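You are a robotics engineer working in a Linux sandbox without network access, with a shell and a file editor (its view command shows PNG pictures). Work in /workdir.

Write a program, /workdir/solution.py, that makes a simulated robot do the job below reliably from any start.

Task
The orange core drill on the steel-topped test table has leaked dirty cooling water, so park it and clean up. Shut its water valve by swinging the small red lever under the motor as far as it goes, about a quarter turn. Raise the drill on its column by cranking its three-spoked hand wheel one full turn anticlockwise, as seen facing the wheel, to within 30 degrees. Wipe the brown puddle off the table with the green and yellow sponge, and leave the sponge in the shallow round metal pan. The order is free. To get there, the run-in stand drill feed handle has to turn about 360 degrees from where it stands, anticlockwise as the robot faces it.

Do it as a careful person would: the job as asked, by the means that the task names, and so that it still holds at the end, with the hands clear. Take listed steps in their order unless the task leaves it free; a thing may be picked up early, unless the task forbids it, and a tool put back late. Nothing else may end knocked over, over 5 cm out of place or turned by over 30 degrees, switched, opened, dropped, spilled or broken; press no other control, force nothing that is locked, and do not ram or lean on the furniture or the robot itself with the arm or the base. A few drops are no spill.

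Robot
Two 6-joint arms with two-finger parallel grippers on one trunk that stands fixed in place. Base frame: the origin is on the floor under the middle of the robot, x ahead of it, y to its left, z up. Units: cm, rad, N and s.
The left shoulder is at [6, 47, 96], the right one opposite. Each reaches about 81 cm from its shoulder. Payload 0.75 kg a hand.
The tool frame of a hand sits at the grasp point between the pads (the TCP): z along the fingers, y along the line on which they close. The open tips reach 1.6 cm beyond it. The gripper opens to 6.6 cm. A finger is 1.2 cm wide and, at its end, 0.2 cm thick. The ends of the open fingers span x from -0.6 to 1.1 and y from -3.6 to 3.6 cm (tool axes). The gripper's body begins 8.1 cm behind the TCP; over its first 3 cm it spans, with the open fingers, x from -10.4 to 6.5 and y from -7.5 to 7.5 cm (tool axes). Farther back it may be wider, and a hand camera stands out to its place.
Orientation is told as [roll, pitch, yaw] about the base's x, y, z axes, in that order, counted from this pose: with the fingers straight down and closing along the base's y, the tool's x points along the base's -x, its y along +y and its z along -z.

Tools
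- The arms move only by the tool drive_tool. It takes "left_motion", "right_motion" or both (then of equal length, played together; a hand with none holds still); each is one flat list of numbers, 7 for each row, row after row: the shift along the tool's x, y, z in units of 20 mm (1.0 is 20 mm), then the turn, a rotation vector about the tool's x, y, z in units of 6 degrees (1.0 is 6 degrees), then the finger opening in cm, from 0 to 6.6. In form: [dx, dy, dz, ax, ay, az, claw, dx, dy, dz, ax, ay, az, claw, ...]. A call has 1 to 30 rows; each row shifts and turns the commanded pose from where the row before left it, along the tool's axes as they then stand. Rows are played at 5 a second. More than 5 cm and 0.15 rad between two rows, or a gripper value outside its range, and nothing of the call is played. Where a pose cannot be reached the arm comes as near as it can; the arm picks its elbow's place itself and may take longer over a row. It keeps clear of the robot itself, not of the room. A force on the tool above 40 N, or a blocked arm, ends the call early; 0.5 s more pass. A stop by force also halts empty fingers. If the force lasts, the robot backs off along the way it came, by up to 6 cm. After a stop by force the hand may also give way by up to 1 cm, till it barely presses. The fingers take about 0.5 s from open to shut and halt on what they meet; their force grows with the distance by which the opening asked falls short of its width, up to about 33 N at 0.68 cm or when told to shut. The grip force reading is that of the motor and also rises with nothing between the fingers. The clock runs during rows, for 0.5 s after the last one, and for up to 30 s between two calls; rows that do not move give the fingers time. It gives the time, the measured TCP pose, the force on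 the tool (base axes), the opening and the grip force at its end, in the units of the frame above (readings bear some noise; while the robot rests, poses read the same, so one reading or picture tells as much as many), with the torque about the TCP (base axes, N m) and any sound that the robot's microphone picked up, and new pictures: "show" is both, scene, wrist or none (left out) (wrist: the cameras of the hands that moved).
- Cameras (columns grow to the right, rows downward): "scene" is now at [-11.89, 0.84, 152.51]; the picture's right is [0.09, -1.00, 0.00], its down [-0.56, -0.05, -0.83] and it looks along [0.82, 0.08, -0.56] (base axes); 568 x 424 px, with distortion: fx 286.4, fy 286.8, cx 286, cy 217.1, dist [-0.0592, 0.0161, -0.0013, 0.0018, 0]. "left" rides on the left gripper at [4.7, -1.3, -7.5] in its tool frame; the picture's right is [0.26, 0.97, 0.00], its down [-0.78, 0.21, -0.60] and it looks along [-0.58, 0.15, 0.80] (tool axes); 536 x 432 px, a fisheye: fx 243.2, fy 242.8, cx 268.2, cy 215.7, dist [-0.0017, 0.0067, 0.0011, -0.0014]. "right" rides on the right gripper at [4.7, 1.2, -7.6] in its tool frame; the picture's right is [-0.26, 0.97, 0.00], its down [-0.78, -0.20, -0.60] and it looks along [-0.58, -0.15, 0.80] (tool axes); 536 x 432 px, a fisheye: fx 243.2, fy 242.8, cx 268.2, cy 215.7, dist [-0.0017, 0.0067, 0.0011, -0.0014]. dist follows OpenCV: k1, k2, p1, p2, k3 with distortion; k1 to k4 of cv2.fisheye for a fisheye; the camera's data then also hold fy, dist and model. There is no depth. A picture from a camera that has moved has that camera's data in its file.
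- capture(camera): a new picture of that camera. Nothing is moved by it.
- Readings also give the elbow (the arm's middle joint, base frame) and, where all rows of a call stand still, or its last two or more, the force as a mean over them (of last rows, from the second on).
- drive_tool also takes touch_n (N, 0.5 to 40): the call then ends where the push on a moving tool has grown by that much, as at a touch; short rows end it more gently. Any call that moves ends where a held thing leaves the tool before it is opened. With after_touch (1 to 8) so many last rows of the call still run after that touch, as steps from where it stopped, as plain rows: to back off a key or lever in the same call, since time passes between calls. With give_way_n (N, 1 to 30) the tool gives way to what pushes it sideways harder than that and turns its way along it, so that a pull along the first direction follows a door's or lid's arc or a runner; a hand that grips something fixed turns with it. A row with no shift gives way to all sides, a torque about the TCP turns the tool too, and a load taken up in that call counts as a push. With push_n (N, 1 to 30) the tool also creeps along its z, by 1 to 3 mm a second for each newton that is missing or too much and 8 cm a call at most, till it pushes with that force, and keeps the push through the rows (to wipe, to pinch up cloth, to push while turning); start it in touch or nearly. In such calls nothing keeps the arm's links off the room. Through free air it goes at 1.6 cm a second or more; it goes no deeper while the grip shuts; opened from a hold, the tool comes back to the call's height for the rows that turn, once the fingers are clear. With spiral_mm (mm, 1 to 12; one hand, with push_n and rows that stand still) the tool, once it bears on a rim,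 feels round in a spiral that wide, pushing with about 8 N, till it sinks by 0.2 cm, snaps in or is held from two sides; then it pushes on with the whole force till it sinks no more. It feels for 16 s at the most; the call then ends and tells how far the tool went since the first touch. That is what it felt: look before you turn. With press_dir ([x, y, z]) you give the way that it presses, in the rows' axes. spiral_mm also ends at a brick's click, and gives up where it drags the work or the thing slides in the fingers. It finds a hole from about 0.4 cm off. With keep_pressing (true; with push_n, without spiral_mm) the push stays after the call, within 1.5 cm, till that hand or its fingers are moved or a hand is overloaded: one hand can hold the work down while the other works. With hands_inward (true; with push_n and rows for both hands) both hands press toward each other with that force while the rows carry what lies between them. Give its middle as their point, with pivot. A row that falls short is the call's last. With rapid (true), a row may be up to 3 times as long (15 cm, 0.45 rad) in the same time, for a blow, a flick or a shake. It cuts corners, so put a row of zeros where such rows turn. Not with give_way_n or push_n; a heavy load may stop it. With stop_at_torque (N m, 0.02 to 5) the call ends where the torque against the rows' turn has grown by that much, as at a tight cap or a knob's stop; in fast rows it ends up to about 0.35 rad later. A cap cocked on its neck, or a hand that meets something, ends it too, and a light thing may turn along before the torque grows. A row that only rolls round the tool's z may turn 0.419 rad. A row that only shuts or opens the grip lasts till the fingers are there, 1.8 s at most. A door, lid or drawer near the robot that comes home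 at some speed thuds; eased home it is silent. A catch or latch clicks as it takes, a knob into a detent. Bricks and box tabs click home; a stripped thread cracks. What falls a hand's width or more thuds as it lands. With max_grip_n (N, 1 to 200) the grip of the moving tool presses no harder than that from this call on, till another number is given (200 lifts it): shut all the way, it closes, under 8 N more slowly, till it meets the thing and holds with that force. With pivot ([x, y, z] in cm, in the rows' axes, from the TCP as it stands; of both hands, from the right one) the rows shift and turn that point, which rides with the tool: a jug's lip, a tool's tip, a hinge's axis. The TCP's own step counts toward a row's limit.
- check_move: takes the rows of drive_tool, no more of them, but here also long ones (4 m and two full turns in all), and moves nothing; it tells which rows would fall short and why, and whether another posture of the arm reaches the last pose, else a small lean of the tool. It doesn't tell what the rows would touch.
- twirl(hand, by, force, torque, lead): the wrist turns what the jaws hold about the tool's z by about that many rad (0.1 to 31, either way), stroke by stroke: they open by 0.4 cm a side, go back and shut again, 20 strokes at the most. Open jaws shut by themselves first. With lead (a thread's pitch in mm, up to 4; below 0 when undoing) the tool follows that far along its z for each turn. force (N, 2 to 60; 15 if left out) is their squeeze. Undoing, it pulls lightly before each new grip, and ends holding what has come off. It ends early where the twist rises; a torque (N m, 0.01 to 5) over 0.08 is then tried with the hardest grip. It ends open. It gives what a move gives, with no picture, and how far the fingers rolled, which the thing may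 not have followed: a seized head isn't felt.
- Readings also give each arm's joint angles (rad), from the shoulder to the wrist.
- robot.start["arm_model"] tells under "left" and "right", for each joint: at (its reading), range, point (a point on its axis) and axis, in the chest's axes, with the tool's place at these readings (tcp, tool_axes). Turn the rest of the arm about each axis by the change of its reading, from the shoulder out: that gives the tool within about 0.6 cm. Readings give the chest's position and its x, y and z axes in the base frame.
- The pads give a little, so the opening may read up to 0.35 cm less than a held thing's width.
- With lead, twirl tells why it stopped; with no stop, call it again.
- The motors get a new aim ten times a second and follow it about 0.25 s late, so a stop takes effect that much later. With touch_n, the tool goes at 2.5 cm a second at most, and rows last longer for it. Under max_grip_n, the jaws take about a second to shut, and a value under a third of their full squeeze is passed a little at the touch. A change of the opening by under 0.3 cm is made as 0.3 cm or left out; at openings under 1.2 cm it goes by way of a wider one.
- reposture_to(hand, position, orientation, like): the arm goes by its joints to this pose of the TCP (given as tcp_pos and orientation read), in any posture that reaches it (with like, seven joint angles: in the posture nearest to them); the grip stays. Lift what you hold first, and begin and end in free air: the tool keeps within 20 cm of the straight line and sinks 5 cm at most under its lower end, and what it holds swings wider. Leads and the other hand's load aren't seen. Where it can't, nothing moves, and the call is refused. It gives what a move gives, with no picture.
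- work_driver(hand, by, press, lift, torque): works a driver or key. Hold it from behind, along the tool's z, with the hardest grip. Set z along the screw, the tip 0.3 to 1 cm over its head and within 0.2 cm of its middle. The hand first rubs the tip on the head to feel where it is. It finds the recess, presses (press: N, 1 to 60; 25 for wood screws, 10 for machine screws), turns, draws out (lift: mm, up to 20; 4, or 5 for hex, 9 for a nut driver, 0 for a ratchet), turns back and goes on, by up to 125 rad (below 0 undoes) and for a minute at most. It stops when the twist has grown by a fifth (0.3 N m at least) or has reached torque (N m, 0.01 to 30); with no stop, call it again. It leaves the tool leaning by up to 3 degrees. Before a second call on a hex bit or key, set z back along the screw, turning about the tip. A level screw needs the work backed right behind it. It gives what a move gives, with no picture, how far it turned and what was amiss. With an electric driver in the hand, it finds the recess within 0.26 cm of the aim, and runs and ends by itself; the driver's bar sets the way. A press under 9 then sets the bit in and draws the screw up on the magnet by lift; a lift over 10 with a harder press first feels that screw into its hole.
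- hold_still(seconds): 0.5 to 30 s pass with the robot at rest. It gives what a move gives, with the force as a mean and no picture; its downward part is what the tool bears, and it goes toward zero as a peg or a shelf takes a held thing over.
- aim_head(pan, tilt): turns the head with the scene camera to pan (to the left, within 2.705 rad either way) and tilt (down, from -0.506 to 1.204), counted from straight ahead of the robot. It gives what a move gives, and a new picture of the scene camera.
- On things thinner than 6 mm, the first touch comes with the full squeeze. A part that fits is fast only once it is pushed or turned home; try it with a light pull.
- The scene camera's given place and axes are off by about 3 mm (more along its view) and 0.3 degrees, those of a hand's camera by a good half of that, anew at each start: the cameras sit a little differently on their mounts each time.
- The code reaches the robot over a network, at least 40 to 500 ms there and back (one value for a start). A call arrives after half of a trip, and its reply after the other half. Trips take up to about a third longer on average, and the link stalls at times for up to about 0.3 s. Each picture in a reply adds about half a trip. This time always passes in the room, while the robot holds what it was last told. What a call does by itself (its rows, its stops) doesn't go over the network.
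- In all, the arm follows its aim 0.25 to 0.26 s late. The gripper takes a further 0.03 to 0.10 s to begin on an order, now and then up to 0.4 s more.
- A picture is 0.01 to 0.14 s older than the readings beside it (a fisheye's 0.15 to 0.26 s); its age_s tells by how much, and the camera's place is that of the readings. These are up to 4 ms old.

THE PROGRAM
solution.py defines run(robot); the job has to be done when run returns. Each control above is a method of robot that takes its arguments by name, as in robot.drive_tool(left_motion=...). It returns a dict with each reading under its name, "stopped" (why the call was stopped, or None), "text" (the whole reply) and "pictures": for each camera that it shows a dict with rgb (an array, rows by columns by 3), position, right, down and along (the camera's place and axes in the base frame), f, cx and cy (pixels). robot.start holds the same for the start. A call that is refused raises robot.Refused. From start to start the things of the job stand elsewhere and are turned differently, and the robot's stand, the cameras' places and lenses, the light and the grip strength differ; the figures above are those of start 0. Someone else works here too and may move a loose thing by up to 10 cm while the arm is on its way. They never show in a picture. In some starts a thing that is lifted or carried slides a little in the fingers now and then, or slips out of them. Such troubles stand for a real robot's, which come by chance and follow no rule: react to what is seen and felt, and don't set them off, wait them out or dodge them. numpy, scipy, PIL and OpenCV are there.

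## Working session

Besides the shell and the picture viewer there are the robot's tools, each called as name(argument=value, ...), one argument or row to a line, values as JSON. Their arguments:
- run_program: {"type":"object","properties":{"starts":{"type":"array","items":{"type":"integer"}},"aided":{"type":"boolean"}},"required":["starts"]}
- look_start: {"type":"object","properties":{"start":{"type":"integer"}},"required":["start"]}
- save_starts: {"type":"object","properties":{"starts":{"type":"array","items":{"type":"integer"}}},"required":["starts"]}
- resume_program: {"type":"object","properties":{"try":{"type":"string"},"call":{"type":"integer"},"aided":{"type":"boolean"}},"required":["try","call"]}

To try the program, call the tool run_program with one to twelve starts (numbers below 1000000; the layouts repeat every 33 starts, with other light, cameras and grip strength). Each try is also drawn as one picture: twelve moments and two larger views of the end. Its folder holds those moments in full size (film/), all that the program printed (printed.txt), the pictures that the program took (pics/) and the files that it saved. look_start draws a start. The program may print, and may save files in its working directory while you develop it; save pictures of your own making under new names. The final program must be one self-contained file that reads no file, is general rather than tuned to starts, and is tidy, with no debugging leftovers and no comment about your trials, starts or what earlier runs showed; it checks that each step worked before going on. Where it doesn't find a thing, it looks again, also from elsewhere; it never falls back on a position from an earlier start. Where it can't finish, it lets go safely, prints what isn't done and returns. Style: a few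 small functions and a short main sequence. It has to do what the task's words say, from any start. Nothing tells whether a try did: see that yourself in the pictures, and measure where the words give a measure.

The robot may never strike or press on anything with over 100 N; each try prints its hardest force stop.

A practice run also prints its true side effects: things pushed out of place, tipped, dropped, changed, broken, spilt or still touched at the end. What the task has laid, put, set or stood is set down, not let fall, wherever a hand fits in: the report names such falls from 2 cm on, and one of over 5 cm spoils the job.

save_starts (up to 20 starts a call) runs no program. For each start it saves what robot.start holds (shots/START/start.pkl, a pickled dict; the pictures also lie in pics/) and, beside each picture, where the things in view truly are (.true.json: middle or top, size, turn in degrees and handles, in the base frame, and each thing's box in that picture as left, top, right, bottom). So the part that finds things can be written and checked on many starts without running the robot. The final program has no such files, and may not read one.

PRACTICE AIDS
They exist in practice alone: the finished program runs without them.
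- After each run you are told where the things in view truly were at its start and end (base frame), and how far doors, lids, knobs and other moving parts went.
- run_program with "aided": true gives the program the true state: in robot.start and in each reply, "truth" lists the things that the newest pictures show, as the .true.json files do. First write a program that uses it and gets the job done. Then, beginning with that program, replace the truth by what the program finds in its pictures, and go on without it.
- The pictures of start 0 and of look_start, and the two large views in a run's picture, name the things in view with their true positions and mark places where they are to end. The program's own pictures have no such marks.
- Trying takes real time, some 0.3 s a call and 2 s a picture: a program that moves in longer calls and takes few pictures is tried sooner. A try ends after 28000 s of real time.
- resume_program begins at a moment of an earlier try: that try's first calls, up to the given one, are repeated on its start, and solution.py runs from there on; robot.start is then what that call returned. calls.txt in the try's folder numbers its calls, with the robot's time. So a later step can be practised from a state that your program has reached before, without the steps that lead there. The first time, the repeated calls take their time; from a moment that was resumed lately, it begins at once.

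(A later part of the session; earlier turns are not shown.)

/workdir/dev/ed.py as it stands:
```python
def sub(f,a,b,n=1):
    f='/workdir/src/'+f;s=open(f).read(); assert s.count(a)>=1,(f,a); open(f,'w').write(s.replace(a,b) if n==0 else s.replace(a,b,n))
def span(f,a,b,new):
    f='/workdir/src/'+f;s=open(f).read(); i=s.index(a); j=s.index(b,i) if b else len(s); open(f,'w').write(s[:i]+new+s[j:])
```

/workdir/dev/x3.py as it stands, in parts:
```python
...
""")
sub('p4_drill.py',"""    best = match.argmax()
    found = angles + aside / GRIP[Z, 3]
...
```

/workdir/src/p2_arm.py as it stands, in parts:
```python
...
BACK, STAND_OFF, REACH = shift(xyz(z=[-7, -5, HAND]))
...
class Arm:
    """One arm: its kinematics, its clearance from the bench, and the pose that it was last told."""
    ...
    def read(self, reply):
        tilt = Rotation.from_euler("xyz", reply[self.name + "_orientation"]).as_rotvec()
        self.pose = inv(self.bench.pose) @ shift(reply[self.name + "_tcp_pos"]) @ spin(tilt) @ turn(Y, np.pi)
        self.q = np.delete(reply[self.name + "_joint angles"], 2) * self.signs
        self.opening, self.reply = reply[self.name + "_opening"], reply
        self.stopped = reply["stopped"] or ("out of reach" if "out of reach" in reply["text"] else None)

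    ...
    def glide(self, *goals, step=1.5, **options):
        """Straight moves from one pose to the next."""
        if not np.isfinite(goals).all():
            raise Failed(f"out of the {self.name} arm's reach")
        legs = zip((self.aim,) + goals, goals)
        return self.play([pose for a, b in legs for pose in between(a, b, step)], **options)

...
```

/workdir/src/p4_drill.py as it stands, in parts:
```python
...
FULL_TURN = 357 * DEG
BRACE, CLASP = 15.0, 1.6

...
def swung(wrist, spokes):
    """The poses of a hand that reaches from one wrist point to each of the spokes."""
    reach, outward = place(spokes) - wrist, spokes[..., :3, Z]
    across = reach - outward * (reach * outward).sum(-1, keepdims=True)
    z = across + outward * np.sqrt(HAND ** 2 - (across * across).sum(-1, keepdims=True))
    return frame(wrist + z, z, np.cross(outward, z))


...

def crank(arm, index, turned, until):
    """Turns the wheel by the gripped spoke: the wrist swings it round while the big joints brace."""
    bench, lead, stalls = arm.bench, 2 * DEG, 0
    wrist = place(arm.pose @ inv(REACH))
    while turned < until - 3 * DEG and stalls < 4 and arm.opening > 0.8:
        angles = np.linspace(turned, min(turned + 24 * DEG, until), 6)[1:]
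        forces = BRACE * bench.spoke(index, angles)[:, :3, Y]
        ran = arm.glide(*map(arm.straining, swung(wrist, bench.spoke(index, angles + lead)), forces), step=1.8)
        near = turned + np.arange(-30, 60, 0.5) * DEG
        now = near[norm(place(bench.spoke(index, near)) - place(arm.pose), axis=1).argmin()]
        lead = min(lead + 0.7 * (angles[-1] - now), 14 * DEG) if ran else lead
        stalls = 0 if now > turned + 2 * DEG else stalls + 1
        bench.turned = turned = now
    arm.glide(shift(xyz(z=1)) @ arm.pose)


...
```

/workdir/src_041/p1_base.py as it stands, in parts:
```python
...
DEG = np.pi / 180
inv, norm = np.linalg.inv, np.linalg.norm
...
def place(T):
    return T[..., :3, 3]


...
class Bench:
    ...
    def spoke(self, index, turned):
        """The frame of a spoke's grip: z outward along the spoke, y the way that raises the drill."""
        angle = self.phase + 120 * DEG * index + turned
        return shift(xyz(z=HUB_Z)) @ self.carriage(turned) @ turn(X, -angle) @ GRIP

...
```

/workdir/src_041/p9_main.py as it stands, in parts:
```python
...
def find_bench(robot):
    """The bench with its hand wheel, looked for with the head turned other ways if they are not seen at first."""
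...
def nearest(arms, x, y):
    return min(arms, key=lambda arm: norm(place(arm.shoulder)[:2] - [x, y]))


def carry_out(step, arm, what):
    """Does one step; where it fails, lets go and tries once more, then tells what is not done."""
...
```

```bash
cd /workdir; for r in 041_start53 041_start86 041_start94 037_start193; do echo $r; grep -E "crank|seen_turn|grip<stroke" runs/$r/log.txt | cut -c1-190 | head -42; done | awk '{print}' | head -120
```

```text
041_start53
   > seen_turn -0.4
   > seen_turn 0.1
   > seen_turn -0.9
 14.1 r grip<stroke<raise_ n3 [-11.5 -11.9 101.2] lag [ 0.1 -0.   1. ] F [7 4 5] op 2.1 [ 25  43  53 118 -67  14] wheel 1 
 17.2 r crank<stroke<raise n12 [-11.5 -14.  106.9] lag [-0.9 -2.   5.6] F [  8   2 -15] op 2.1 [ 26  43  53  98 -72   5] wheel -24 
 19.9 r crank<stroke<raise n10 [-11.5 -13.6 113.1] lag [-1.7 -0.9  6.1] F [ 17   3 -13] op 2.1 [ 26  44  53  78 -75  -4] wheel -49 
 22.7 r crank<stroke<raise n10 [-11.3 -11.  118.5] lag [-2.1  1.1  5.8] F [-14 -12 -19] op 2.2 [ 26  44  53  58 -74 -13] wheel -73 
 25.4 r crank<stroke<raise n10 [-11.1  -6.4 122.5] lag [-2.2  3.1  4.1] F [-20 -18 -16] op 2.2 [ 25  45  54  38 -69 -22] wheel -99 
 28.3 r crank<stroke<raise n10 [-10.9  -1.  124.1] lag [-1.9  4.6  1.4] F [-15 -20 -10] op 2.2 [ 24  45  54  19 -61 -29] wheel -124 
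 29.4 r crank<stroke<raise n5 [-11.   -0.9 124.1] lag [-1.8  5.5  1. ] F [10  4  3] op 2.2 [ 24  45  54  19 -61 -30] wheel -124 STOP 2 : F at 40 N 
 31.2 r crank<stroke<raise n7 [-10.9  -0.3 124.1] lag [-1.8  5.   1. ] F [14  6  3] op 2.2 [ 24  45  54  17 -61 -30] wheel -127 STOP 6 : F at 40 N 
 32.7 r crank<stroke<raise n1 [-10.9  -0.3 124.1] lag [-0. -0.  1.] F [-15  -7  -5] op 2.2 [ 25  45  53  18 -60 -31] wheel -127 STOP 1 : F at 40 N 
 34.8 r grip<stroke<raise_ n3 [-10.9  -0.3 124.1] lag [0. 0. 0.] F [9 5 0] op 6.6 [ 25  45  53  18 -61 -31] wheel -127 
   > seen_turn 126.6
   > seen_turn 125.1
 46.9 r grip<stroke<raise_ n3 [-11.6 -12.9 105.2] lag [ 0.1 -0.   1.1] F [-27 -11  -1] op 2.2 [ 25  43  48 116 -71   6] wheel -125 
 50.0 r crank<stroke<raise n12 [-11.6 -14.4 111.6] lag [-1.2 -1.6  5.6] F [  4   0 -16] op 2.2 [ 26  43  48  95 -74  -3] wheel -150 
 52.6 r crank<stroke<raise n10 [-11.6 -13.4 117.7] lag [-1.9 -0.1  5.9] F [-16 -11 -20] op 2.2 [ 26  43  49  74 -74 -12] wheel -175 
 55.3 r crank<stroke<raise n10 [-11.4 -10.8 122.2] lag [-2.2  2.4  5.8] F [15  7  5] op 2.2 [ 26  44  49  57 -71 -19] wheel -196 STOP 10 : F at 40 N 
 58.1 r crank<stroke<raise n12 [-11.3  -7.6 125.1] lag [-2.   4.9  4.2] F [13  4  4] op 2.2 [ 25  44  49  44 -67 -23] wheel -214 STOP 11 : F at 40 N 
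 60.4 r crank<stroke<raise n12 [-11.2  -5.3 126.4] lag [-1.6  7.4  2.3] F [7 3 4] op 2.2 [ 25  44  49  35 -63 -27] wheel -225 STOP 8 : F at 40 N 
 62.3 r crank<stroke<raise n12 [-11.2  -3.7 126.9] lag [-1.3  8.6  0.7] F [0 0 3] op 2.2 [ 25  44  49  29 -61 -28] wheel -232 STOP 7 : F at 40 N 
 65.9 r crank<stroke<raise n12 [-11.1   0.2 127.5] lag [-1.4  4.9  0. ] F [16  6  4] op 2.2 [ 24  43  49  17 -55 -32] wheel -249 STOP 12 : F at 40 N 
 67.1 r crank<stroke<raise n1 [-11.    0.2 127.6] lag [-0.1  0.   0.9] F [2 1 2] op 2.2 [ 25  43  49  17 -54 -33] wheel -249 STOP 1 : F at 40 N 
 69.2 r grip<stroke<raise_ n3 [-11.    0.2 127.5] lag [-0.  0.  0.] F [8 4 2] op 6.6 [ 25  43  49  17 -54 -33] wheel -249 
   > seen_turn 249.6
   > seen_turn 247.2
 80.4 r grip<stroke<raise_ n3 [-11.5 -13.2 108.9] lag [-0.1 -0.1  1. ] F [-22  -9   0] op 2.2 [ 25  43  42 116 -73   0] wheel -248 
 83.5 r crank<stroke<raise n12 [-11.6 -14.4 114.9] lag [-1.6 -1.8  5.8] F [ 10   2 -13] op 2.2 [ 26  43  42  96 -74 -11] wheel -272 
 86.3 r crank<stroke<raise n10 [-11.5 -13.3 121. ] lag [-2.2 -0.4  6. ] F [ -5  -6 -18] op 2.2 [ 26  44  42  75 -72 -18] wheel -297 
 89.4 r crank<stroke<raise n10 [-11.3  -9.7 126.4] lag [-2.4  1.5  4.9] F [13  7  4] op 2.2 [ 25  44  43  55 -66 -26] wheel -323 STOP 10 : F at 40 N 
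 91.9 r crank<stroke<raise n12 [-11.2  -6.5 128.8] lag [-1.9  5.7  3.6] F [13  5  6] op 2.2 [ 25  44  43  42 -61 -29] wheel -339 STOP 9 : F at 40 N 
 93.9 r crank<stroke<raise n12 [-11.2  -4.9 129.5] lag [-1.5  8.4  1.8] F [11  4  6] op 2.2 [ 25  44  43  36 -58 -30] wheel -346 STOP 7 : F at 40 N 
 96.3 r crank<stroke<raise n12 [-11.1  -2.3 130.3] lag [-1.5  6.2  0.8] F [13  6  6] op 2.2 [ 25  44  43  27 -54 -32] wheel -358 STOP 9 : F at 40 N 
 99.1 r crank<stroke<raise n7 [-11.   -0.6 130.5] lag [-1.6  4.5  0.7] F [19  8  8] op 2.2 [ 24  44  43  21 -50 -33] wheel -365 STOP 7 : F at 40 N 
100.2 r crank<stroke<raise n1 [-10.8  -0.5 130.6] lag [-0.2 -0.   0.9] F [-32 -13 -16] op 2.1 [ 25  44  42  22 -49 -33] wheel -365 STOP 1 : F at 40 N 
102.3 r grip<stroke<raise_ n3 [-10.8  -0.6 130.5] lag [-0.   0.1  0.1] F [7 2 2] op 6.5 [ 24  44  42  22 -49 -33] wheel -365 
   > seen_turn 365.3
041_start86
   > seen_turn -0.4
   > seen_turn 0.1
   > seen_turn -1.0
 14.1 r grip<stroke<raise_ n3 [-11.6 -11.9 101.1] lag [ 0.1 -0.1  1.1] F [-28 -11   0] op 2.1 [ 25  44  52 118 -67  13] wheel 1 
 17.2 r crank<stroke<raise n12 [-11.6 -13.9 106.8] lag [-0.8 -2.   5.8] F [  1   0 -18] op 2.1 [ 26  44  52  98 -72   4] wheel -23 
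 19.9 r crank<stroke<raise n10 [-11.5 -13.6 113.2] lag [-1.6 -0.9  6. ] F [  5   0 -15] op 2.1 [ 26  44  52  78 -74  -4] wheel -49 
 22.7 r crank<stroke<raise n10 [-11.4 -10.9 118.8] lag [-2.   1.1  5.5] F [ -1  -6 -15] op 2.1 [ 26  45  52  58 -73 -13] wheel -74 
 25.4 r crank<stroke<raise n10 [-11.2  -6.1 122.7] lag [-2.1  3.   3.7] F [-10 -12 -13] op 2.2 [ 25  45  52  38 -68 -21] wheel -100 
 28.2 r crank<stroke<raise n10 [-11.   -0.6 124.2] lag [-1.7  4.3  1. ] F [  5 -11  -3] op 2.2 [ 24  45  52  19 -60 -29] wheel -125 
 29.7 r crank<stroke<raise n4 [-11.   -0.5 124.2] lag [-0.1 -0.   1. ] F [-27 -10  -9] op 2.2 [ 24  45  52  19 -60 -29] wheel -125 
 32.1 r grip<stroke<raise_ n3 [-11.   -0.6 124.2] lag [-0.  0.  1.] F [-5 -2 -2] op 6.6 [ 24  45  52  19 -60 -30] wheel -125 
   > seen_turn 124.6
   > seen_turn 123.6
 44.6 r grip<stroke<raise_ n3 [-11.5 -12.7 105.1] lag [-0.   0.   0.9] F [-26 -12   0] op 2.1 [ 25  43  47 117 -70   6] wheel -124 
 47.7 r crank<stroke<raise n12 [-11.5 -14.3 111.1] lag [-1.3 -2.   5.7] F [-13  -8 -22] op 2.1 [ 25  44  47  97 -74  -4] wheel -148 
 50.4 r crank<stroke<raise n10 [-11.5 -13.5 117.2] lag [-2.  -0.7  6.1] F [  0  -5 -18] op 2.1 [ 26  44  47  76 -74 -12] wheel -173 
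 53.1 r crank<stroke<raise n10 [-11.3 -10.3 122.7] lag [-2.3  1.3  5.4] F [-14 -11 -19] op 2.1 [ 25  45  47  56 -69 -19] wheel -199 
 54.1 r crank<stroke<raise n10 [-11.3 -10.3 122.8] lag [-2.   8.2  6.9] F [6 4 2] op 2.1 [ 25  45  47  55 -69 -19] wheel -199 STOP 2 : F at 40 N 
 57.1 r crank<stroke<raise n12 [-11.2  -5.9 126. ] lag [-2.1  4.   3.7] F [3 1 2] op 2.2 [ 25  45  47  38 -63 -25] wheel -222 STOP 12 : F at 40 N 
 59.0 r crank<stroke<raise n12 [-11.1  -4.5 126.7] lag [-1.5  8.8  1.6] F [0 0 2] op 2.1 [ 25  45  47  33 -61 -27] wheel -228 STOP 6 : F at 40 N 
 61.1 r crank<stroke<raise n12 [-11.1  -3.  127.1] lag [-1.5  8.   0.8] F [9 2 5] op 2.1 [ 25  45  47  28 -59 -28] wheel -235 STOP 7 : F at 40 N 
 63.4 r crank<stroke<raise n8 [-11.    0.4 127.5] lag [-1.6  4.5  0.4] F [-22 -22 -15] op 2.2 [ 24  44  47  16 -54 -31] wheel -249 
 65.1 r crank<stroke<raise n4 [-10.9   0.4 127.5] lag [-0.1  0.   1. ] F [-6 -3 -2] op 2.1 [ 24  45  47  17 -53 -31] wheel -249 STOP 4 : F at 40 N 
 67.1 r grip<stroke<raise_ n3 [-10.9   0.4 127.5] lag [0. 0. 0.] F [4 1 0] op 6.6 [ 24  44  47  17 -53 -31] wheel -249 
   > seen_turn 250.7
   > seen_turn 247.6
 78.5 r grip<stroke<raise_ n3 [-11.5 -13.1 109. ] lag [-0.1 -0.2  1.1] F [-19  -9  -1] op 2.1 [ 25  44  41 116 -74  -1] wheel -248 
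 81.6 r crank<stroke<raise n12 [-11.6 -14.3 114.9] lag [-1.6 -1.7  6. ] F [-24 -13 -27] op 2.1 [ 25  44  41  95 -74 -11] wheel -272 
 83.7 r crank<stroke<raise n10 [-11.4 -14.  118.3] lag [-2.3  0.5  8.8] F [5 0 2] op 2.2 [ 26  44  40  84 -73 -16] wheel -286 STOP 7 : F at 40 N 
 87.3 r crank<stroke<raise n13 [-11.4 -11.5 124.2] lag [-2.3  0.6  5.4] F [  0  -5 -19] op 2.2 [ 26  45  41  65 -68 -23] wheel -311 
 88.8 r crank<stroke<raise n10 [-11.4 -10.3 125.7] lag [-2.1  6.1  6.5] F [18  8  7] op 2.2 [ 25  45  41  59 -66 -25] wheel -319 STOP 4 : F at 40 N 
 90.9 r crank<stroke<raise n12 [-11.3  -8.8 127.2] lag [-1.9  6.7  5.1] F [23 10 11] op 2.2 [ 25  45  41  52 -64 -27] wheel -328 STOP 7 : F at 40 N 
 94.0 r crank<stroke<raise n12 [-11.2  -3.4 130. ] lag [-1.8  3.7  2. ] F [-17 -18 -18] op 2.2 [ 25  45  41  32 -55 -31] wheel -352 
 95.2 r crank<stroke<raise n5 [-11.1  -2.7 130.2] lag [-1.5  6.5  0.8] F [-1 -1  3] op 2.1 [ 25  45  41  30 -53 -32] wheel -356 STOP 3 : F at 40 N 
 97.3 r crank<stroke<raise n7 [-11.   -0.8 130.5] lag [-1.6  4.6  0.5] F [ -5 -15 -10] op 2.1 [ 24  45  41  22 -50 -32] wheel -364 
 99.3 r crank<stroke<raise n4 [-10.8  -0.9 130.7] lag [-0.2  0.1  0.8] F [5 1 2] op 2.0 [ 24  45  40  23 -48 -33] wheel -363 STOP 4 : F at 40 N 
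101.5 r grip<stroke<raise_ n3 [-10.8  -1.  130.7] lag [-0.   0.1  0. ] F [0 0 0] op 6.6 [ 24  45  40  23 -48 -34] wheel -363 
   > seen_turn 363.2
041_start94
   > seen_turn 0.5
   > seen_turn -0.0
   > seen_turn -2.5
 13.0 l grip<stroke<raise_ n3 [-11.6 -11.8 101.3] lag [ 0.3 -0.1  1.2] F [-5 15  1] op 2.2 [-25  36  66  54  31  45] wheel 0 
 16.7 l crank<stroke<raise n12 [-11.  -14.4 107.9] lag [-1.2  0.   5.5] F [ -7  23 -13] op 1.9 [-24  35  66  95  21  -9] wheel -25 
 19.5 l crank<stroke<raise n10 [-11.  -14.3 114.9] lag [-0.9  1.3  6.1] F [  4  -6 -12] op 1.9 [-24  35  66 138  31 -62] wheel -49 
 22.3 l crank<stroke<raise n10 [-11.  -10.9 121. ] lag [-0.6  2.   5.2] F [ 3 -6 -8] op 1.9 [-24  36  66 148  50 -84] wheel -72 
 25.1 l crank<stroke<raise n10 [-11.1  -5.5 125. ] lag [0.  2.2 3.1] F [ 11 -19   5] op 1.9 [-24  36  66 148  70 -99] wheel -96 
 27.9 l crank<stroke<raise n10 [-11.2  -0.8 126.4] lag [0.5 2.5 1. ] F [ 3 -8  1] op 1.9 [ -24   36   66  144   83 -110] wheel -115 STOP 10 : F at 40 N 
 28.9 l crank<stroke<raise n1 [-11.2  -1.2 126.4] lag [-0.   0.4  1. ] F [ -7  11 -11] op 1.9 [ -24   36   66  144   82 -109] wheel -113 
 30.6 l grip<stroke<raise_ n3 [-11.2  -1.3 126.5] lag [-0.   0.4  1. ] F [-2  7 -6] op 6.6 [ -24   36   65  144   81 -109] wheel -113 
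   > seen_turn 115.0
   > seen_turn 110.5
 44.9 l grip<stroke<raise_ n3 [-11.3 -10.3 102.7] lag [ 0.1 -0.2  1.2] F [-7 17  1] op 2.1 [-24  34  63  45  38  60] wheel -112 
 48.0 l crank<stroke<raise n12 [-10.5 -13.7 108.3] lag [-2.  -0.4  5.9] F [  0  14 -12] op 1.8 [-23  34  63  68  23  24] wheel -137 
 50.8 l crank<stroke<raise n10 [-10.4 -14.5 115.4] lag [-1.7  1.   6.4] F [  5  -3 -11] op 1.8 [-23  34  63 123  23 -43] wheel -161 
 53.6 l crank<stroke<raise n10 [-10.5 -12.2 121.7] lag [-1.3  2.1  6.3] F [  0   1 -14] op 1.8 [-23  35  63 145  40 -77] wheel -184 
 56.5 l crank<stroke<raise n10 [-10.6  -7.3 126.7] lag [-0.8  2.5  4.4] F [  8 -12  -3] op 1.8 [-23  35  63 148  59 -92] wheel -208 
 59.8 l crank<stroke<raise n10 [-10.9  -1.3 128.9] lag [0.  2.2 2.1] F [ 10 -21  10] op 1.9 [ -23   35   63  145   78 -107] wheel -232 
 61.0 l crank<stroke<raise n2 [-10.9  -1.8 128.8] lag [-0.   0.5  1.1] F [-15  30 -10] op 1.9 [ -24   35   62  144   77 -105] wheel -231 
 62.7 l grip<stroke<raise_ n3 [-10.7  -1.8 128.8] lag [-0.2  0.6  1. ] F [-4  8  0] op 6.6 [ -23   35   61  144   76 -105] wheel -231 
   > seen_turn 232.5
   > seen_turn 228.0
 76.7 l grip<stroke<raise_ n3 [-11.5 -10.1 105.2] lag [0.1 0.  1.2] F [-6 13  0] op 2.1 [-25  34  58  40  44  68] wheel -230 
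 79.8 l crank<stroke<raise n12 [-10.8 -13.6 110.6] lag [-1.8 -0.2  5.8] F [ -2  17 -13] op 1.9 [-24  34  58  54  27  39] wheel -255 
 82.7 l crank<stroke<raise n10 [-10.5 -14.7 117.7] lag [-1.7  1.1  6.2] F [  0   7 -12] op 1.8 [-23  34  58 105  21 -23] wheel -279 
 85.5 l crank<stroke<raise n10 [-10.6 -12.5 124.4] lag [-1.3  2.3  6.1] F [  6  -5 -11] op 1.8 [-23  34  58 139  35 -67] wheel -302 
 88.3 l crank<stroke<raise n10 [-10.8  -8.4 128.8] lag [-0.8  3.4  5.2] F [-2  1 -2] op 1.8 [-23  34  58 145  52 -85] wheel -324 STOP 10 : F at 40 N 
 89.7 l crank<stroke<raise n12 [-10.8  -8.3 128.8] lag [-0.3  8.3  5.3] F [1 0 0] op 1.9 [-24  34  58 145  52 -85] wheel -324 STOP 3 : F at 40 N 
 91.2 l crank<stroke<raise n12 [-10.8  -8.  128.9] lag [-0.3  8.1  5.2] F [ 0  0 -1] op 1.9 [-23  34  58 146  54 -87] wheel -325 STOP 4 : F at 40 N 
 93.7 l crank<stroke<raise n12 [-10.9  -4.6 130.9] lag [-0.2  5.   3.2] F [-3  6 -6] op 1.9 [-24  34  58 145  64 -94] wheel -340 STOP 9 : F at 40 N 
 95.1 l crank<stroke<raise n7 [-10.9  -4.5 130.8] lag [-0.1  6.3  2.8] F [-5 12 -5] op 1.9 [-24  34  58 145  65 -95] wheel -340 STOP 3 : F at 40 N 
 96.6 l crank<stroke<raise n7 [-10.9  -3.8 131.1] lag [0.  5.6 2.6] F [-4  7 -6] op 1.9 [-24  34  58 145  67 -96] wheel -343 STOP 4 : F at 40 N 
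 99.1 l crank<stroke<raise n7 [-11.   -0.9 131.7] lag [0.1 2.7 1.9] F [-1 -1 -2] op 1.9 [ -24   34   58  143   75 -103] wheel -354 STOP 7 : F at 40 N 
100.0 l crank<stroke<raise n1 [-10.8  -1.3 131.8] lag [-0.1  0.4  0.9] F [-14  30 -18] op 1.9 [ -24   34   57  142   73 -102] wheel -352 
101.8 l grip<stroke<raise_ n3 [-11.   -1.4 132.3] lag [0.  0.5 0.5] F [-6 13 -6] op 6.6 [ -24   34   56  143   73 -102] wheel -352 
   > seen_turn 353.4
037_start193
   > seen_turn -0.0
   > seen_turn -1.5
 10.3 l grip<stroke<raise_ n3 [-11.7 -11.8 101.2] lag [ 0.4 -0.1  1.2] F [-6 12  1] op 2.2 [-25  36  67  54  30  44]  
```

```bash
cd /workdir; cat > /tmp/ed2.py <<'EOF'
exec(open('/workdir/dev/ed.py').read())
sub('p4_drill.py','BRACE, CLASP = 15.0, 1.6','BRACE, CLASP, LOOSE = 15.0, 1.6, 2.0')
span('p4_drill.py','def crank(','        near = turned','''def crank(arm, index, turned, until):
    """Turns the wheel by the gripped spoke: the wrist swings it round while the big joints brace.

    After a stop by force the hold is loosened, so that the pads can slide along the spoke."""
    bench, lead, stalls, ran = arm.bench, 2 * DEG, 0, True
    wrist = place(arm.pose @ inv(REACH))
    while turned < until - 3 * DEG and stalls < 4 and arm.opening > arm.claw + 0.07:
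        angles = np.linspace(turned, min(turned + 24 * DEG, until), 6)[1:]
        forces = BRACE * bench.spoke(index, angles)[:, :3, Y]
        aims = map(arm.straining, swung(wrist, bench.spoke(index, angles + lead)), forces)
        ran = arm.glide(*aims, step=1.8, claw=arm.claw if ran else LOOSE)
''')
EOF
python3 /tmp/ed2.py; cat > dev/e23.py <<'EOF'
def run(robot):
    bench = find_bench(robot)
    arms = [Arm(robot, bench, name) for name in ("left", "right")]
    at_drill = nearest(arms, -25, 0)
    carry_out(raise_drill, at_drill, "raise the drill")
EOF
python3 dev/mk.py e23.py
```

```text
(no output)
```

run_program(
  starts=[53,94,105,138,72,40],
  aided=true,
)

```text
start 53: the program ran to its end; ended at 103 s after 54 calls; force stops 8, the hardest at 40 N; side effects: sponge was laid on the spill, not wiped over it; picture: runs/043_start53/film.png
truly, at the start (base frame, cm): run-in stand drill water valve middle [78.3, -32.5, 92.1], turned to 80.0 degrees (shut 0.0, open 80.0); run-in stand drill feed handle middle [71.2, -24.2, 108.5], turned to 0.1 degrees (shut 0.0, open 360.0); sponge middle [73.8, 27.7, 73.6]; drip pan middle [56.5, 28.0, 73.5], turned -90.0 degrees
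truly, at the end (base frame, cm): run-in stand drill feed handle middle [71.2, -24.2, 117.4], turned to -363.3 degrees (shut 0.0, open 360.0); sponge middle [73.8, 27.7, 73.6]; drip pan middle [56.5, 28.0, 73.5], turned -90.0 degrees; run-in stand drill carriage middle [80.0, -31.3, 119.4], slid to 8.88 (shut 0.0, open 26.0); run-in stand drill carriage lock middle [80.0, -13.4, 117.9], turned to -0.0 degrees (shut 0.0, open 180.0); run-in stand drill spindle middle [80.0, -38.0, 96.9], turned to 0.0 degrees (shut 0.0, open 360.0); run-in stand drill cord middle [89.3, -15.7, 90.0]
truly, parts that move: run-in stand drill water valve turns from 0 (shut) to 80 (open) degrees: 80 at the start, 80 to 80 on the way, 80 at the end; run-in stand drill feed handle turns from 0 (shut) to 360 (open) degrees: 0.1 at the start, -363.9 to 1.2 on the way, -363.3 at the end; run-in stand drill carriage slides from 0 (shut) to 260 (open) mm: -0 at the start, -0.3 to 88.9 on the way, 88.8 at the end; run-in stand drill switch turns from -25 (shut) to 25 (open) degrees: -25 at the start, -25 to -25 on the way, -25 at the end; run-in stand drill carriage lock turns from 0 (shut) to 180 (open) degrees: 0 at the start, 0 to 0 on the way, -0 at the end; run-in stand drill spindle turns from 0 (shut) to 360 (open) degrees: 0 at the start, 0 to 0 on the way, 0 at the end

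start 94: the program ran to its end; ended at 102 s after 52 calls; force stops 3, the hardest at 40 N; side effects: sponge was laid on the spill, not wiped over it; picture: runs/043_start94/film.png
truly, at the start (base frame, cm): run-in stand drill water valve middle [74.9, 35.9, 92.1], turned to 80.0 degrees (shut 0.0, open 80.0); run-in stand drill feed handle middle [63.9, 36.8, 108.5], turned to 0.1 degrees (shut 0.0, open 360.0); sponge middle [24.1, 76.2, 73.6]; drip pan middle [16.6, 63.3, 73.5], turned -45.0 degrees; run-in stand drill carriage lock middle [62.5, 50.6, 109.0], turned to 0.0 degrees (shut 0.0, open 180.0); run-in stand drill plug middle [53.6, 66.3, 86.0], turned -45.0 degrees; run-in stand drill switch middle [71.7, 41.8, 123.3], turned to -25.0 degrees (shut -25.0, open 25.0)
truly, at the end (base frame, cm): run-in stand drill water valve middle [74.9, 35.9, 100.8], turned to 80.0 degrees (shut 0.0, open 80.0); run-in stand drill feed handle middle [63.9, 36.8, 117.1], turned to -352.4 degrees (shut 0.0, open 360.0); sponge middle [24.1, 76.2, 73.6]; drip pan middle [16.6, 63.3, 73.5], turned -45.0 degrees; run-in stand drill switch middle [71.7, 41.8, 131.9], turned to -25.0 degrees (shut -25.0, open 25.0); run-in stand drill carriage middle [75.2, 38.0, 119.1], slid to 8.61 (shut 0.0, open 26.0); run-in stand drill carriage lock middle [62.5, 50.6, 117.6], turned to -0.0 degrees (shut 0.0, open 180.0); run-in stand drill spindle middle [79.9, 33.2, 96.6], turned to 0.0 degrees (shut 0.0, open 360.0); run-in stand drill cord middle [70.7, 55.6, 89.8]
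truly, parts that move: run-in stand drill water valve turns from 0 (shut) to 80 (open) degrees: 80 at the start, 80 to 80 on the way, 80 at the end; run-in stand drill feed handle turns from 0 (shut) to 360 (open) degrees: 0.1 at the start, -353.6 to 0.9 on the way, -352.4 at the end; run-in stand drill carriage lock turns from 0 (shut) to 180 (open) degrees: 0 at the start, 0 to 0 on the way, -0 at the end; run-in stand drill switch turns from -25 (shut) to 25 (open) degrees: -25 at the start, -25 to -25 on the way, -25 at the end; run-in stand drill carriage slides from 0 (shut) to 260 (open) mm: -0 at the start, -0.2 to 86.4 on the way, 86.1 at the end; run-in stand volts dial turns from 0 (shut) to 180 (open) degrees: 0 at the start, 0 to 0 on the way, 0 at the end; run-in stand drill spindle turns from 0 (shut) to 360 (open) degrees: 0 at the start, 0 to 0 on the way, 0 at the end

start 105: the program ran to its end; ended at 108 s after 61 calls; force stops 2, the hardest at 55 N; side effects: sponge was laid on the spill, not wiped over it; picture: runs/043_start105/film.png
truly, at the start (base frame, cm): run-in stand drill water valve middle [25.3, -71.3, 92.1], turned to 80.0 degrees (shut 0.0, open 80.0); run-in stand drill feed handle middle [26.2, -60.4, 108.5], turned to 0.1 degrees (shut 0.0, open 360.0); sponge middle [61.3, -22.1, 73.6]; drip pan middle [52.7, -13.1, 73.5], turned -135.0 degrees; run-in stand drill carriage lock middle [40.0, -59.0, 109.0], turned to 0.0 degrees (shut 0.0, open 180.0); run-in stand drill carriage middle [27.4, -71.6, 110.5], slid to -0.0 (shut 0.0, open 26.0); run-in stand drill plug middle [55.7, -50.1, 86.0], turned -135.0 degrees; run-in stand drill cord middle [46.6, -67.5, 84.8]; run-in stand drill spindle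 middle [22.6, -76.4, 88.0], turned to 0.0 degrees (shut 0.0, open 360.0)
truly, at the end (base frame, cm): run-in stand drill water valve middle [25.3, -71.3, 100.8], turned to 80.0 degrees (shut 0.0, open 80.0); run-in stand drill feed handle middle [26.2, -60.4, 117.1], turned to -353.7 degrees (shut 0.0, open 360.0); sponge middle [61.3, -22.1, 73.6]; drip pan middle [52.7, -13.1, 73.5], turned -135.0 degrees; run-in stand drill carriage middle [27.4, -71.6, 119.2], slid to 8.64 (shut 0.0, open 26.0); run-in stand drill spindle middle [22.6, -76.4, 96.7], turned to 0.0 degrees (shut 0.0, open 360.0); run-in stand drill carriage lock middle [40.0, -59.0, 117.6], turned to -0.0 degrees (shut 0.0, open 180.0); run-in stand drill switch middle [31.2, -68.2, 131.9], turned to -25.0 degrees (shut -25.0, open 25.0); run-in stand drill cord middle [45.0, -67.2, 89.8]
truly, parts that move: run-in stand drill water valve turns from 0 (shut) to 80 (open) degrees: 80 at the start, 80 to 80 on the way, 80 at the end; run-in stand drill feed handle turns from 0 (shut) to 360 (open) degrees: 0.1 at the start, -353.7 to 1.4 on the way, -353.7 at the end; run-in stand drill carriage lock turns from 0 (shut) to 180 (open) degrees: 0 at the start, 0 to 0 on the way, -0 at the end; run-in stand drill carriage slides from 0 (shut) to 260 (open) mm: -0 at the start, -0.3 to 86.4 on the way, 86.4 at the end; run-in stand drill spindle turns from 0 (shut) to 360 (open) degrees: 0 at the start, 0 to 0 on the way, 0 at the end; run-in stand volts dial turns from 0 (shut) to 180 (open) degrees: 0 at the start, 0 to 0 on the way, 0 at the end; run-in stand drill switch turns from -25 (shut) to 25 (open) degrees: -25 at the start, -25 to -25 on the way, -25 at the end

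start 138: the program ran to its end; ended at 102 s after 57 calls; force stops 2, the hardest at 52 N; side effects: sponge was laid on the spill, not wiped over it; picture: runs/043_start138/film.png
truly, at the start (base frame, cm): run-in stand drill water valve middle [25.3, -71.3, 92.1], turned to 80.0 degrees (shut 0.0, open 80.0); run-in stand drill feed handle middle [26.2, -60.4, 108.5], turned to 0.1 degrees (shut 0.0, open 360.0); sponge middle [61.3, -22.1, 73.6]; drip pan middle [52.7, -13.1, 73.5], turned -135.0 degrees; run-in stand drill carriage lock middle [40.0, -59.0, 109.0], turned to 0.0 degrees (shut 0.0, open 180.0); run-in stand drill carriage middle [27.4, -71.6, 110.5], slid to -0.0 (shut 0.0, open 26.0); run-in stand drill plug middle [55.7, -50.1, 86.0], turned -135.0 degrees; run-in stand drill cord middle [46.6, -67.5, 84.8]; run-in stand drill spindle middle [22.6, -76.4, 88.0], turned to 0.0 degrees (shut 0.0, open 360.0)
truly, at the end (base frame, cm): run-in stand drill water valve middle [25.3, -71.3, 100.8], turned to 80.0 degrees (shut 0.0, open 80.0); run-in stand drill feed handle middle [26.2, -60.4, 117.2], turned to -354.5 degrees (shut 0.0, open 360.0); sponge middle [61.3, -22.1, 73.6]; drip pan middle [52.7, -13.1, 73.5], turned -135.0 degrees; run-in stand drill carriage middle [27.4, -71.6, 119.2], slid to 8.66 (shut 0.0, open 26.0); run-in stand drill spindle middle [22.6, -76.4, 96.7], turned to 0.0 degrees (shut 0.0, open 360.0); run-in stand drill carriage lock middle [40.0, -59.0, 117.7], turned to 0.0 degrees (shut 0.0, open 180.0); run-in stand drill switch middle [31.2, -68.2, 131.9], turned to -25.0 degrees (shut -25.0, open 25.0); run-in stand drill cord middle [45.0, -67.2, 89.8]
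truly, parts that move: run-in stand drill water valve turns from 0 (shut) to 80 (open) degrees: 80 at the start, 80 to 80 on the way, 80 at the end; run-in stand drill feed handle turns from 0 (shut) to 360 (open) degrees: 0.1 at the start, -354.6 to 0.1 on the way, -354.5 at the end; run-in stand drill carriage lock turns from 0 (shut) to 180 (open) degrees: 0 at the start, 0 to 0 on the way, 0 at the end; run-in stand drill carriage slides from 0 (shut) to 260 (open) mm: -0 at the start, -0 to 86.6 on the way, 86.6 at the end; run-in stand drill spindle turns from 0 (shut) to 360 (open) degrees: 0 at the start, 0 to 0 on the way, 0 at the end; run-in stand volts dial turns from 0 (shut) to 180 (open) degrees: 0 at the start, 0 to 0 on the way, 0 at the end; run-in stand drill switch turns from -25 (shut) to 25 (open) degrees: -25 at the start, -25 to -25 on the way, -25 at the end

start 72: the program ran to its end; ended at 102 s after 57 calls; force stops 2, the hardest at 52 N; side effects: sponge was laid on the spill, not wiped over it; picture: runs/043_start72/film.png
truly, at the start (base frame, cm): run-in stand drill water valve middle [25.3, -71.3, 92.1], turned to 80.0 degrees (shut 0.0, open 80.0); run-in stand drill feed handle middle [26.2, -60.4, 108.5], turned to 0.1 degrees (shut 0.0, open 360.0); sponge middle [61.3, -22.1, 73.6]; drip pan middle [52.7, -13.1, 73.5], turned -135.0 degrees; run-in stand drill carriage lock middle [40.0, -59.0, 109.0], turned to 0.0 degrees (shut 0.0, open 180.0); run-in stand drill carriage middle [27.4, -71.6, 110.5], slid to -0.0 (shut 0.0, open 26.0); run-in stand drill plug middle [55.7, -50.1, 86.0], turned -135.0 degrees; run-in stand drill cord middle [46.6, -67.5, 84.8]; run-in stand drill spindle middle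 [22.6, -76.4, 88.0], turned to 0.0 degrees (shut 0.0, open 360.0)
truly, at the end (base frame, cm): run-in stand drill water valve middle [25.3, -71.3, 100.8], turned to 80.0 degrees (shut 0.0, open 80.0); run-in stand drill feed handle middle [26.2, -60.4, 117.1], turned to -352.7 degrees (shut 0.0, open 360.0); sponge middle [61.3, -22.1, 73.6]; drip pan middle [52.7, -13.1, 73.5], turned -135.0 degrees; run-in stand drill carriage middle [27.4, -71.6, 119.1], slid to 8.62 (shut 0.0, open 26.0); run-in stand drill spindle middle [22.6, -76.4, 96.6], turned to 0.0 degrees (shut 0.0, open 360.0); run-in stand drill carriage lock middle [40.0, -59.0, 117.6], turned to -0.0 degrees (shut 0.0, open 180.0); run-in stand drill switch middle [31.2, -68.2, 131.9], turned to -25.0 degrees (shut -25.0, open 25.0); run-in stand drill cord middle [45.0, -67.2, 89.8]
truly, parts that move: run-in stand drill water valve turns from 0 (shut) to 80 (open) degrees: 80 at the start, 80 to 80 on the way, 80 at the end; run-in stand drill feed handle turns from 0 (shut) to 360 (open) degrees: 0.1 at the start, -352.7 to 0.6 on the way, -352.7 at the end; run-in stand drill carriage lock turns from 0 (shut) to 180 (open) degrees: 0 at the start, 0 to 0 on the way, -0 at the end; run-in stand drill carriage slides from 0 (shut) to 260 (open) mm: -0 at the start, -0.2 to 86.2 on the way, 86.2 at the end; run-in stand drill spindle turns from 0 (shut) to 360 (open) degrees: 0 at the start, 0 to 0 on the way, 0 at the end; run-in stand volts dial turns from 0 (shut) to 180 (open) degrees: 0 at the start, 0 to 0 on the way, 0 at the end; run-in stand drill switch turns from -25 (shut) to 25 (open) degrees: -25 at the start, -25 to -25 on the way, -25 at the end

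start 40: the program ran to its end; ended at 102 s after 51 calls; force stops 2, the hardest at 40 N; side effects: sponge was laid on the spill, not wiped over it; picture: runs/043_start40/film.png
truly, at the start (base frame, cm): run-in stand drill water valve middle [73.3, -32.5, 92.1], turned to 80.0 degrees (shut 0.0, open 80.0); run-in stand drill feed handle middle [66.2, -24.2, 108.5], turned to 0.1 degrees (shut 0.0, open 360.0); sponge middle [69.7, 30.9, 73.6]; drip pan middle [55.3, 28.3, 73.5], turned 90.0 degrees
truly, at the end (base frame, cm): run-in stand drill feed handle middle [66.2, -24.2, 117.1], turned to -351.5 degrees (shut 0.0, open 360.0); sponge middle [69.7, 30.9, 73.6]; drip pan middle [55.3, 28.3, 73.5], turned 90.0 degrees; run-in stand drill carriage middle [75.0, -31.3, 119.1], slid to 8.59 (shut 0.0, open 26.0); run-in stand drill switch middle [75.3, -26.2, 131.9], turned to -25.0 degrees (shut -25.0, open 25.0); run-in stand drill carriage lock middle [75.0, -13.4, 117.6], turned to 0.0 degrees (shut 0.0, open 180.0); run-in stand drill cord middle [84.3, -15.7, 89.8]
truly, parts that move: run-in stand drill water valve turns from 0 (shut) to 80 (open) degrees: 80 at the start, 80 to 80 on the way, 80 at the end; run-in stand drill feed handle turns from 0 (shut) to 360 (open) degrees: 0.1 at the start, -351.6 to 0.4 on the way, -351.5 at the end; run-in stand drill switch turns from -25 (shut) to 25 (open) degrees: -25 at the start, -25 to -25 on the way, -25 at the end; run-in stand drill carriage slides from 0 (shut) to 260 (open) mm: -0 at the start, -0.1 to 85.9 on the way, 85.9 at the end; run-in stand drill carriage lock turns from 0 (shut) to 180 (open) degrees: 0 at the start, 0 to 0 on the way, 0 at the end; run-in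 stand drill spindle turns from 0 (shut) to 360 (open) degrees: 0 at the start, 0 to 0 on the way, 0 at the end
```

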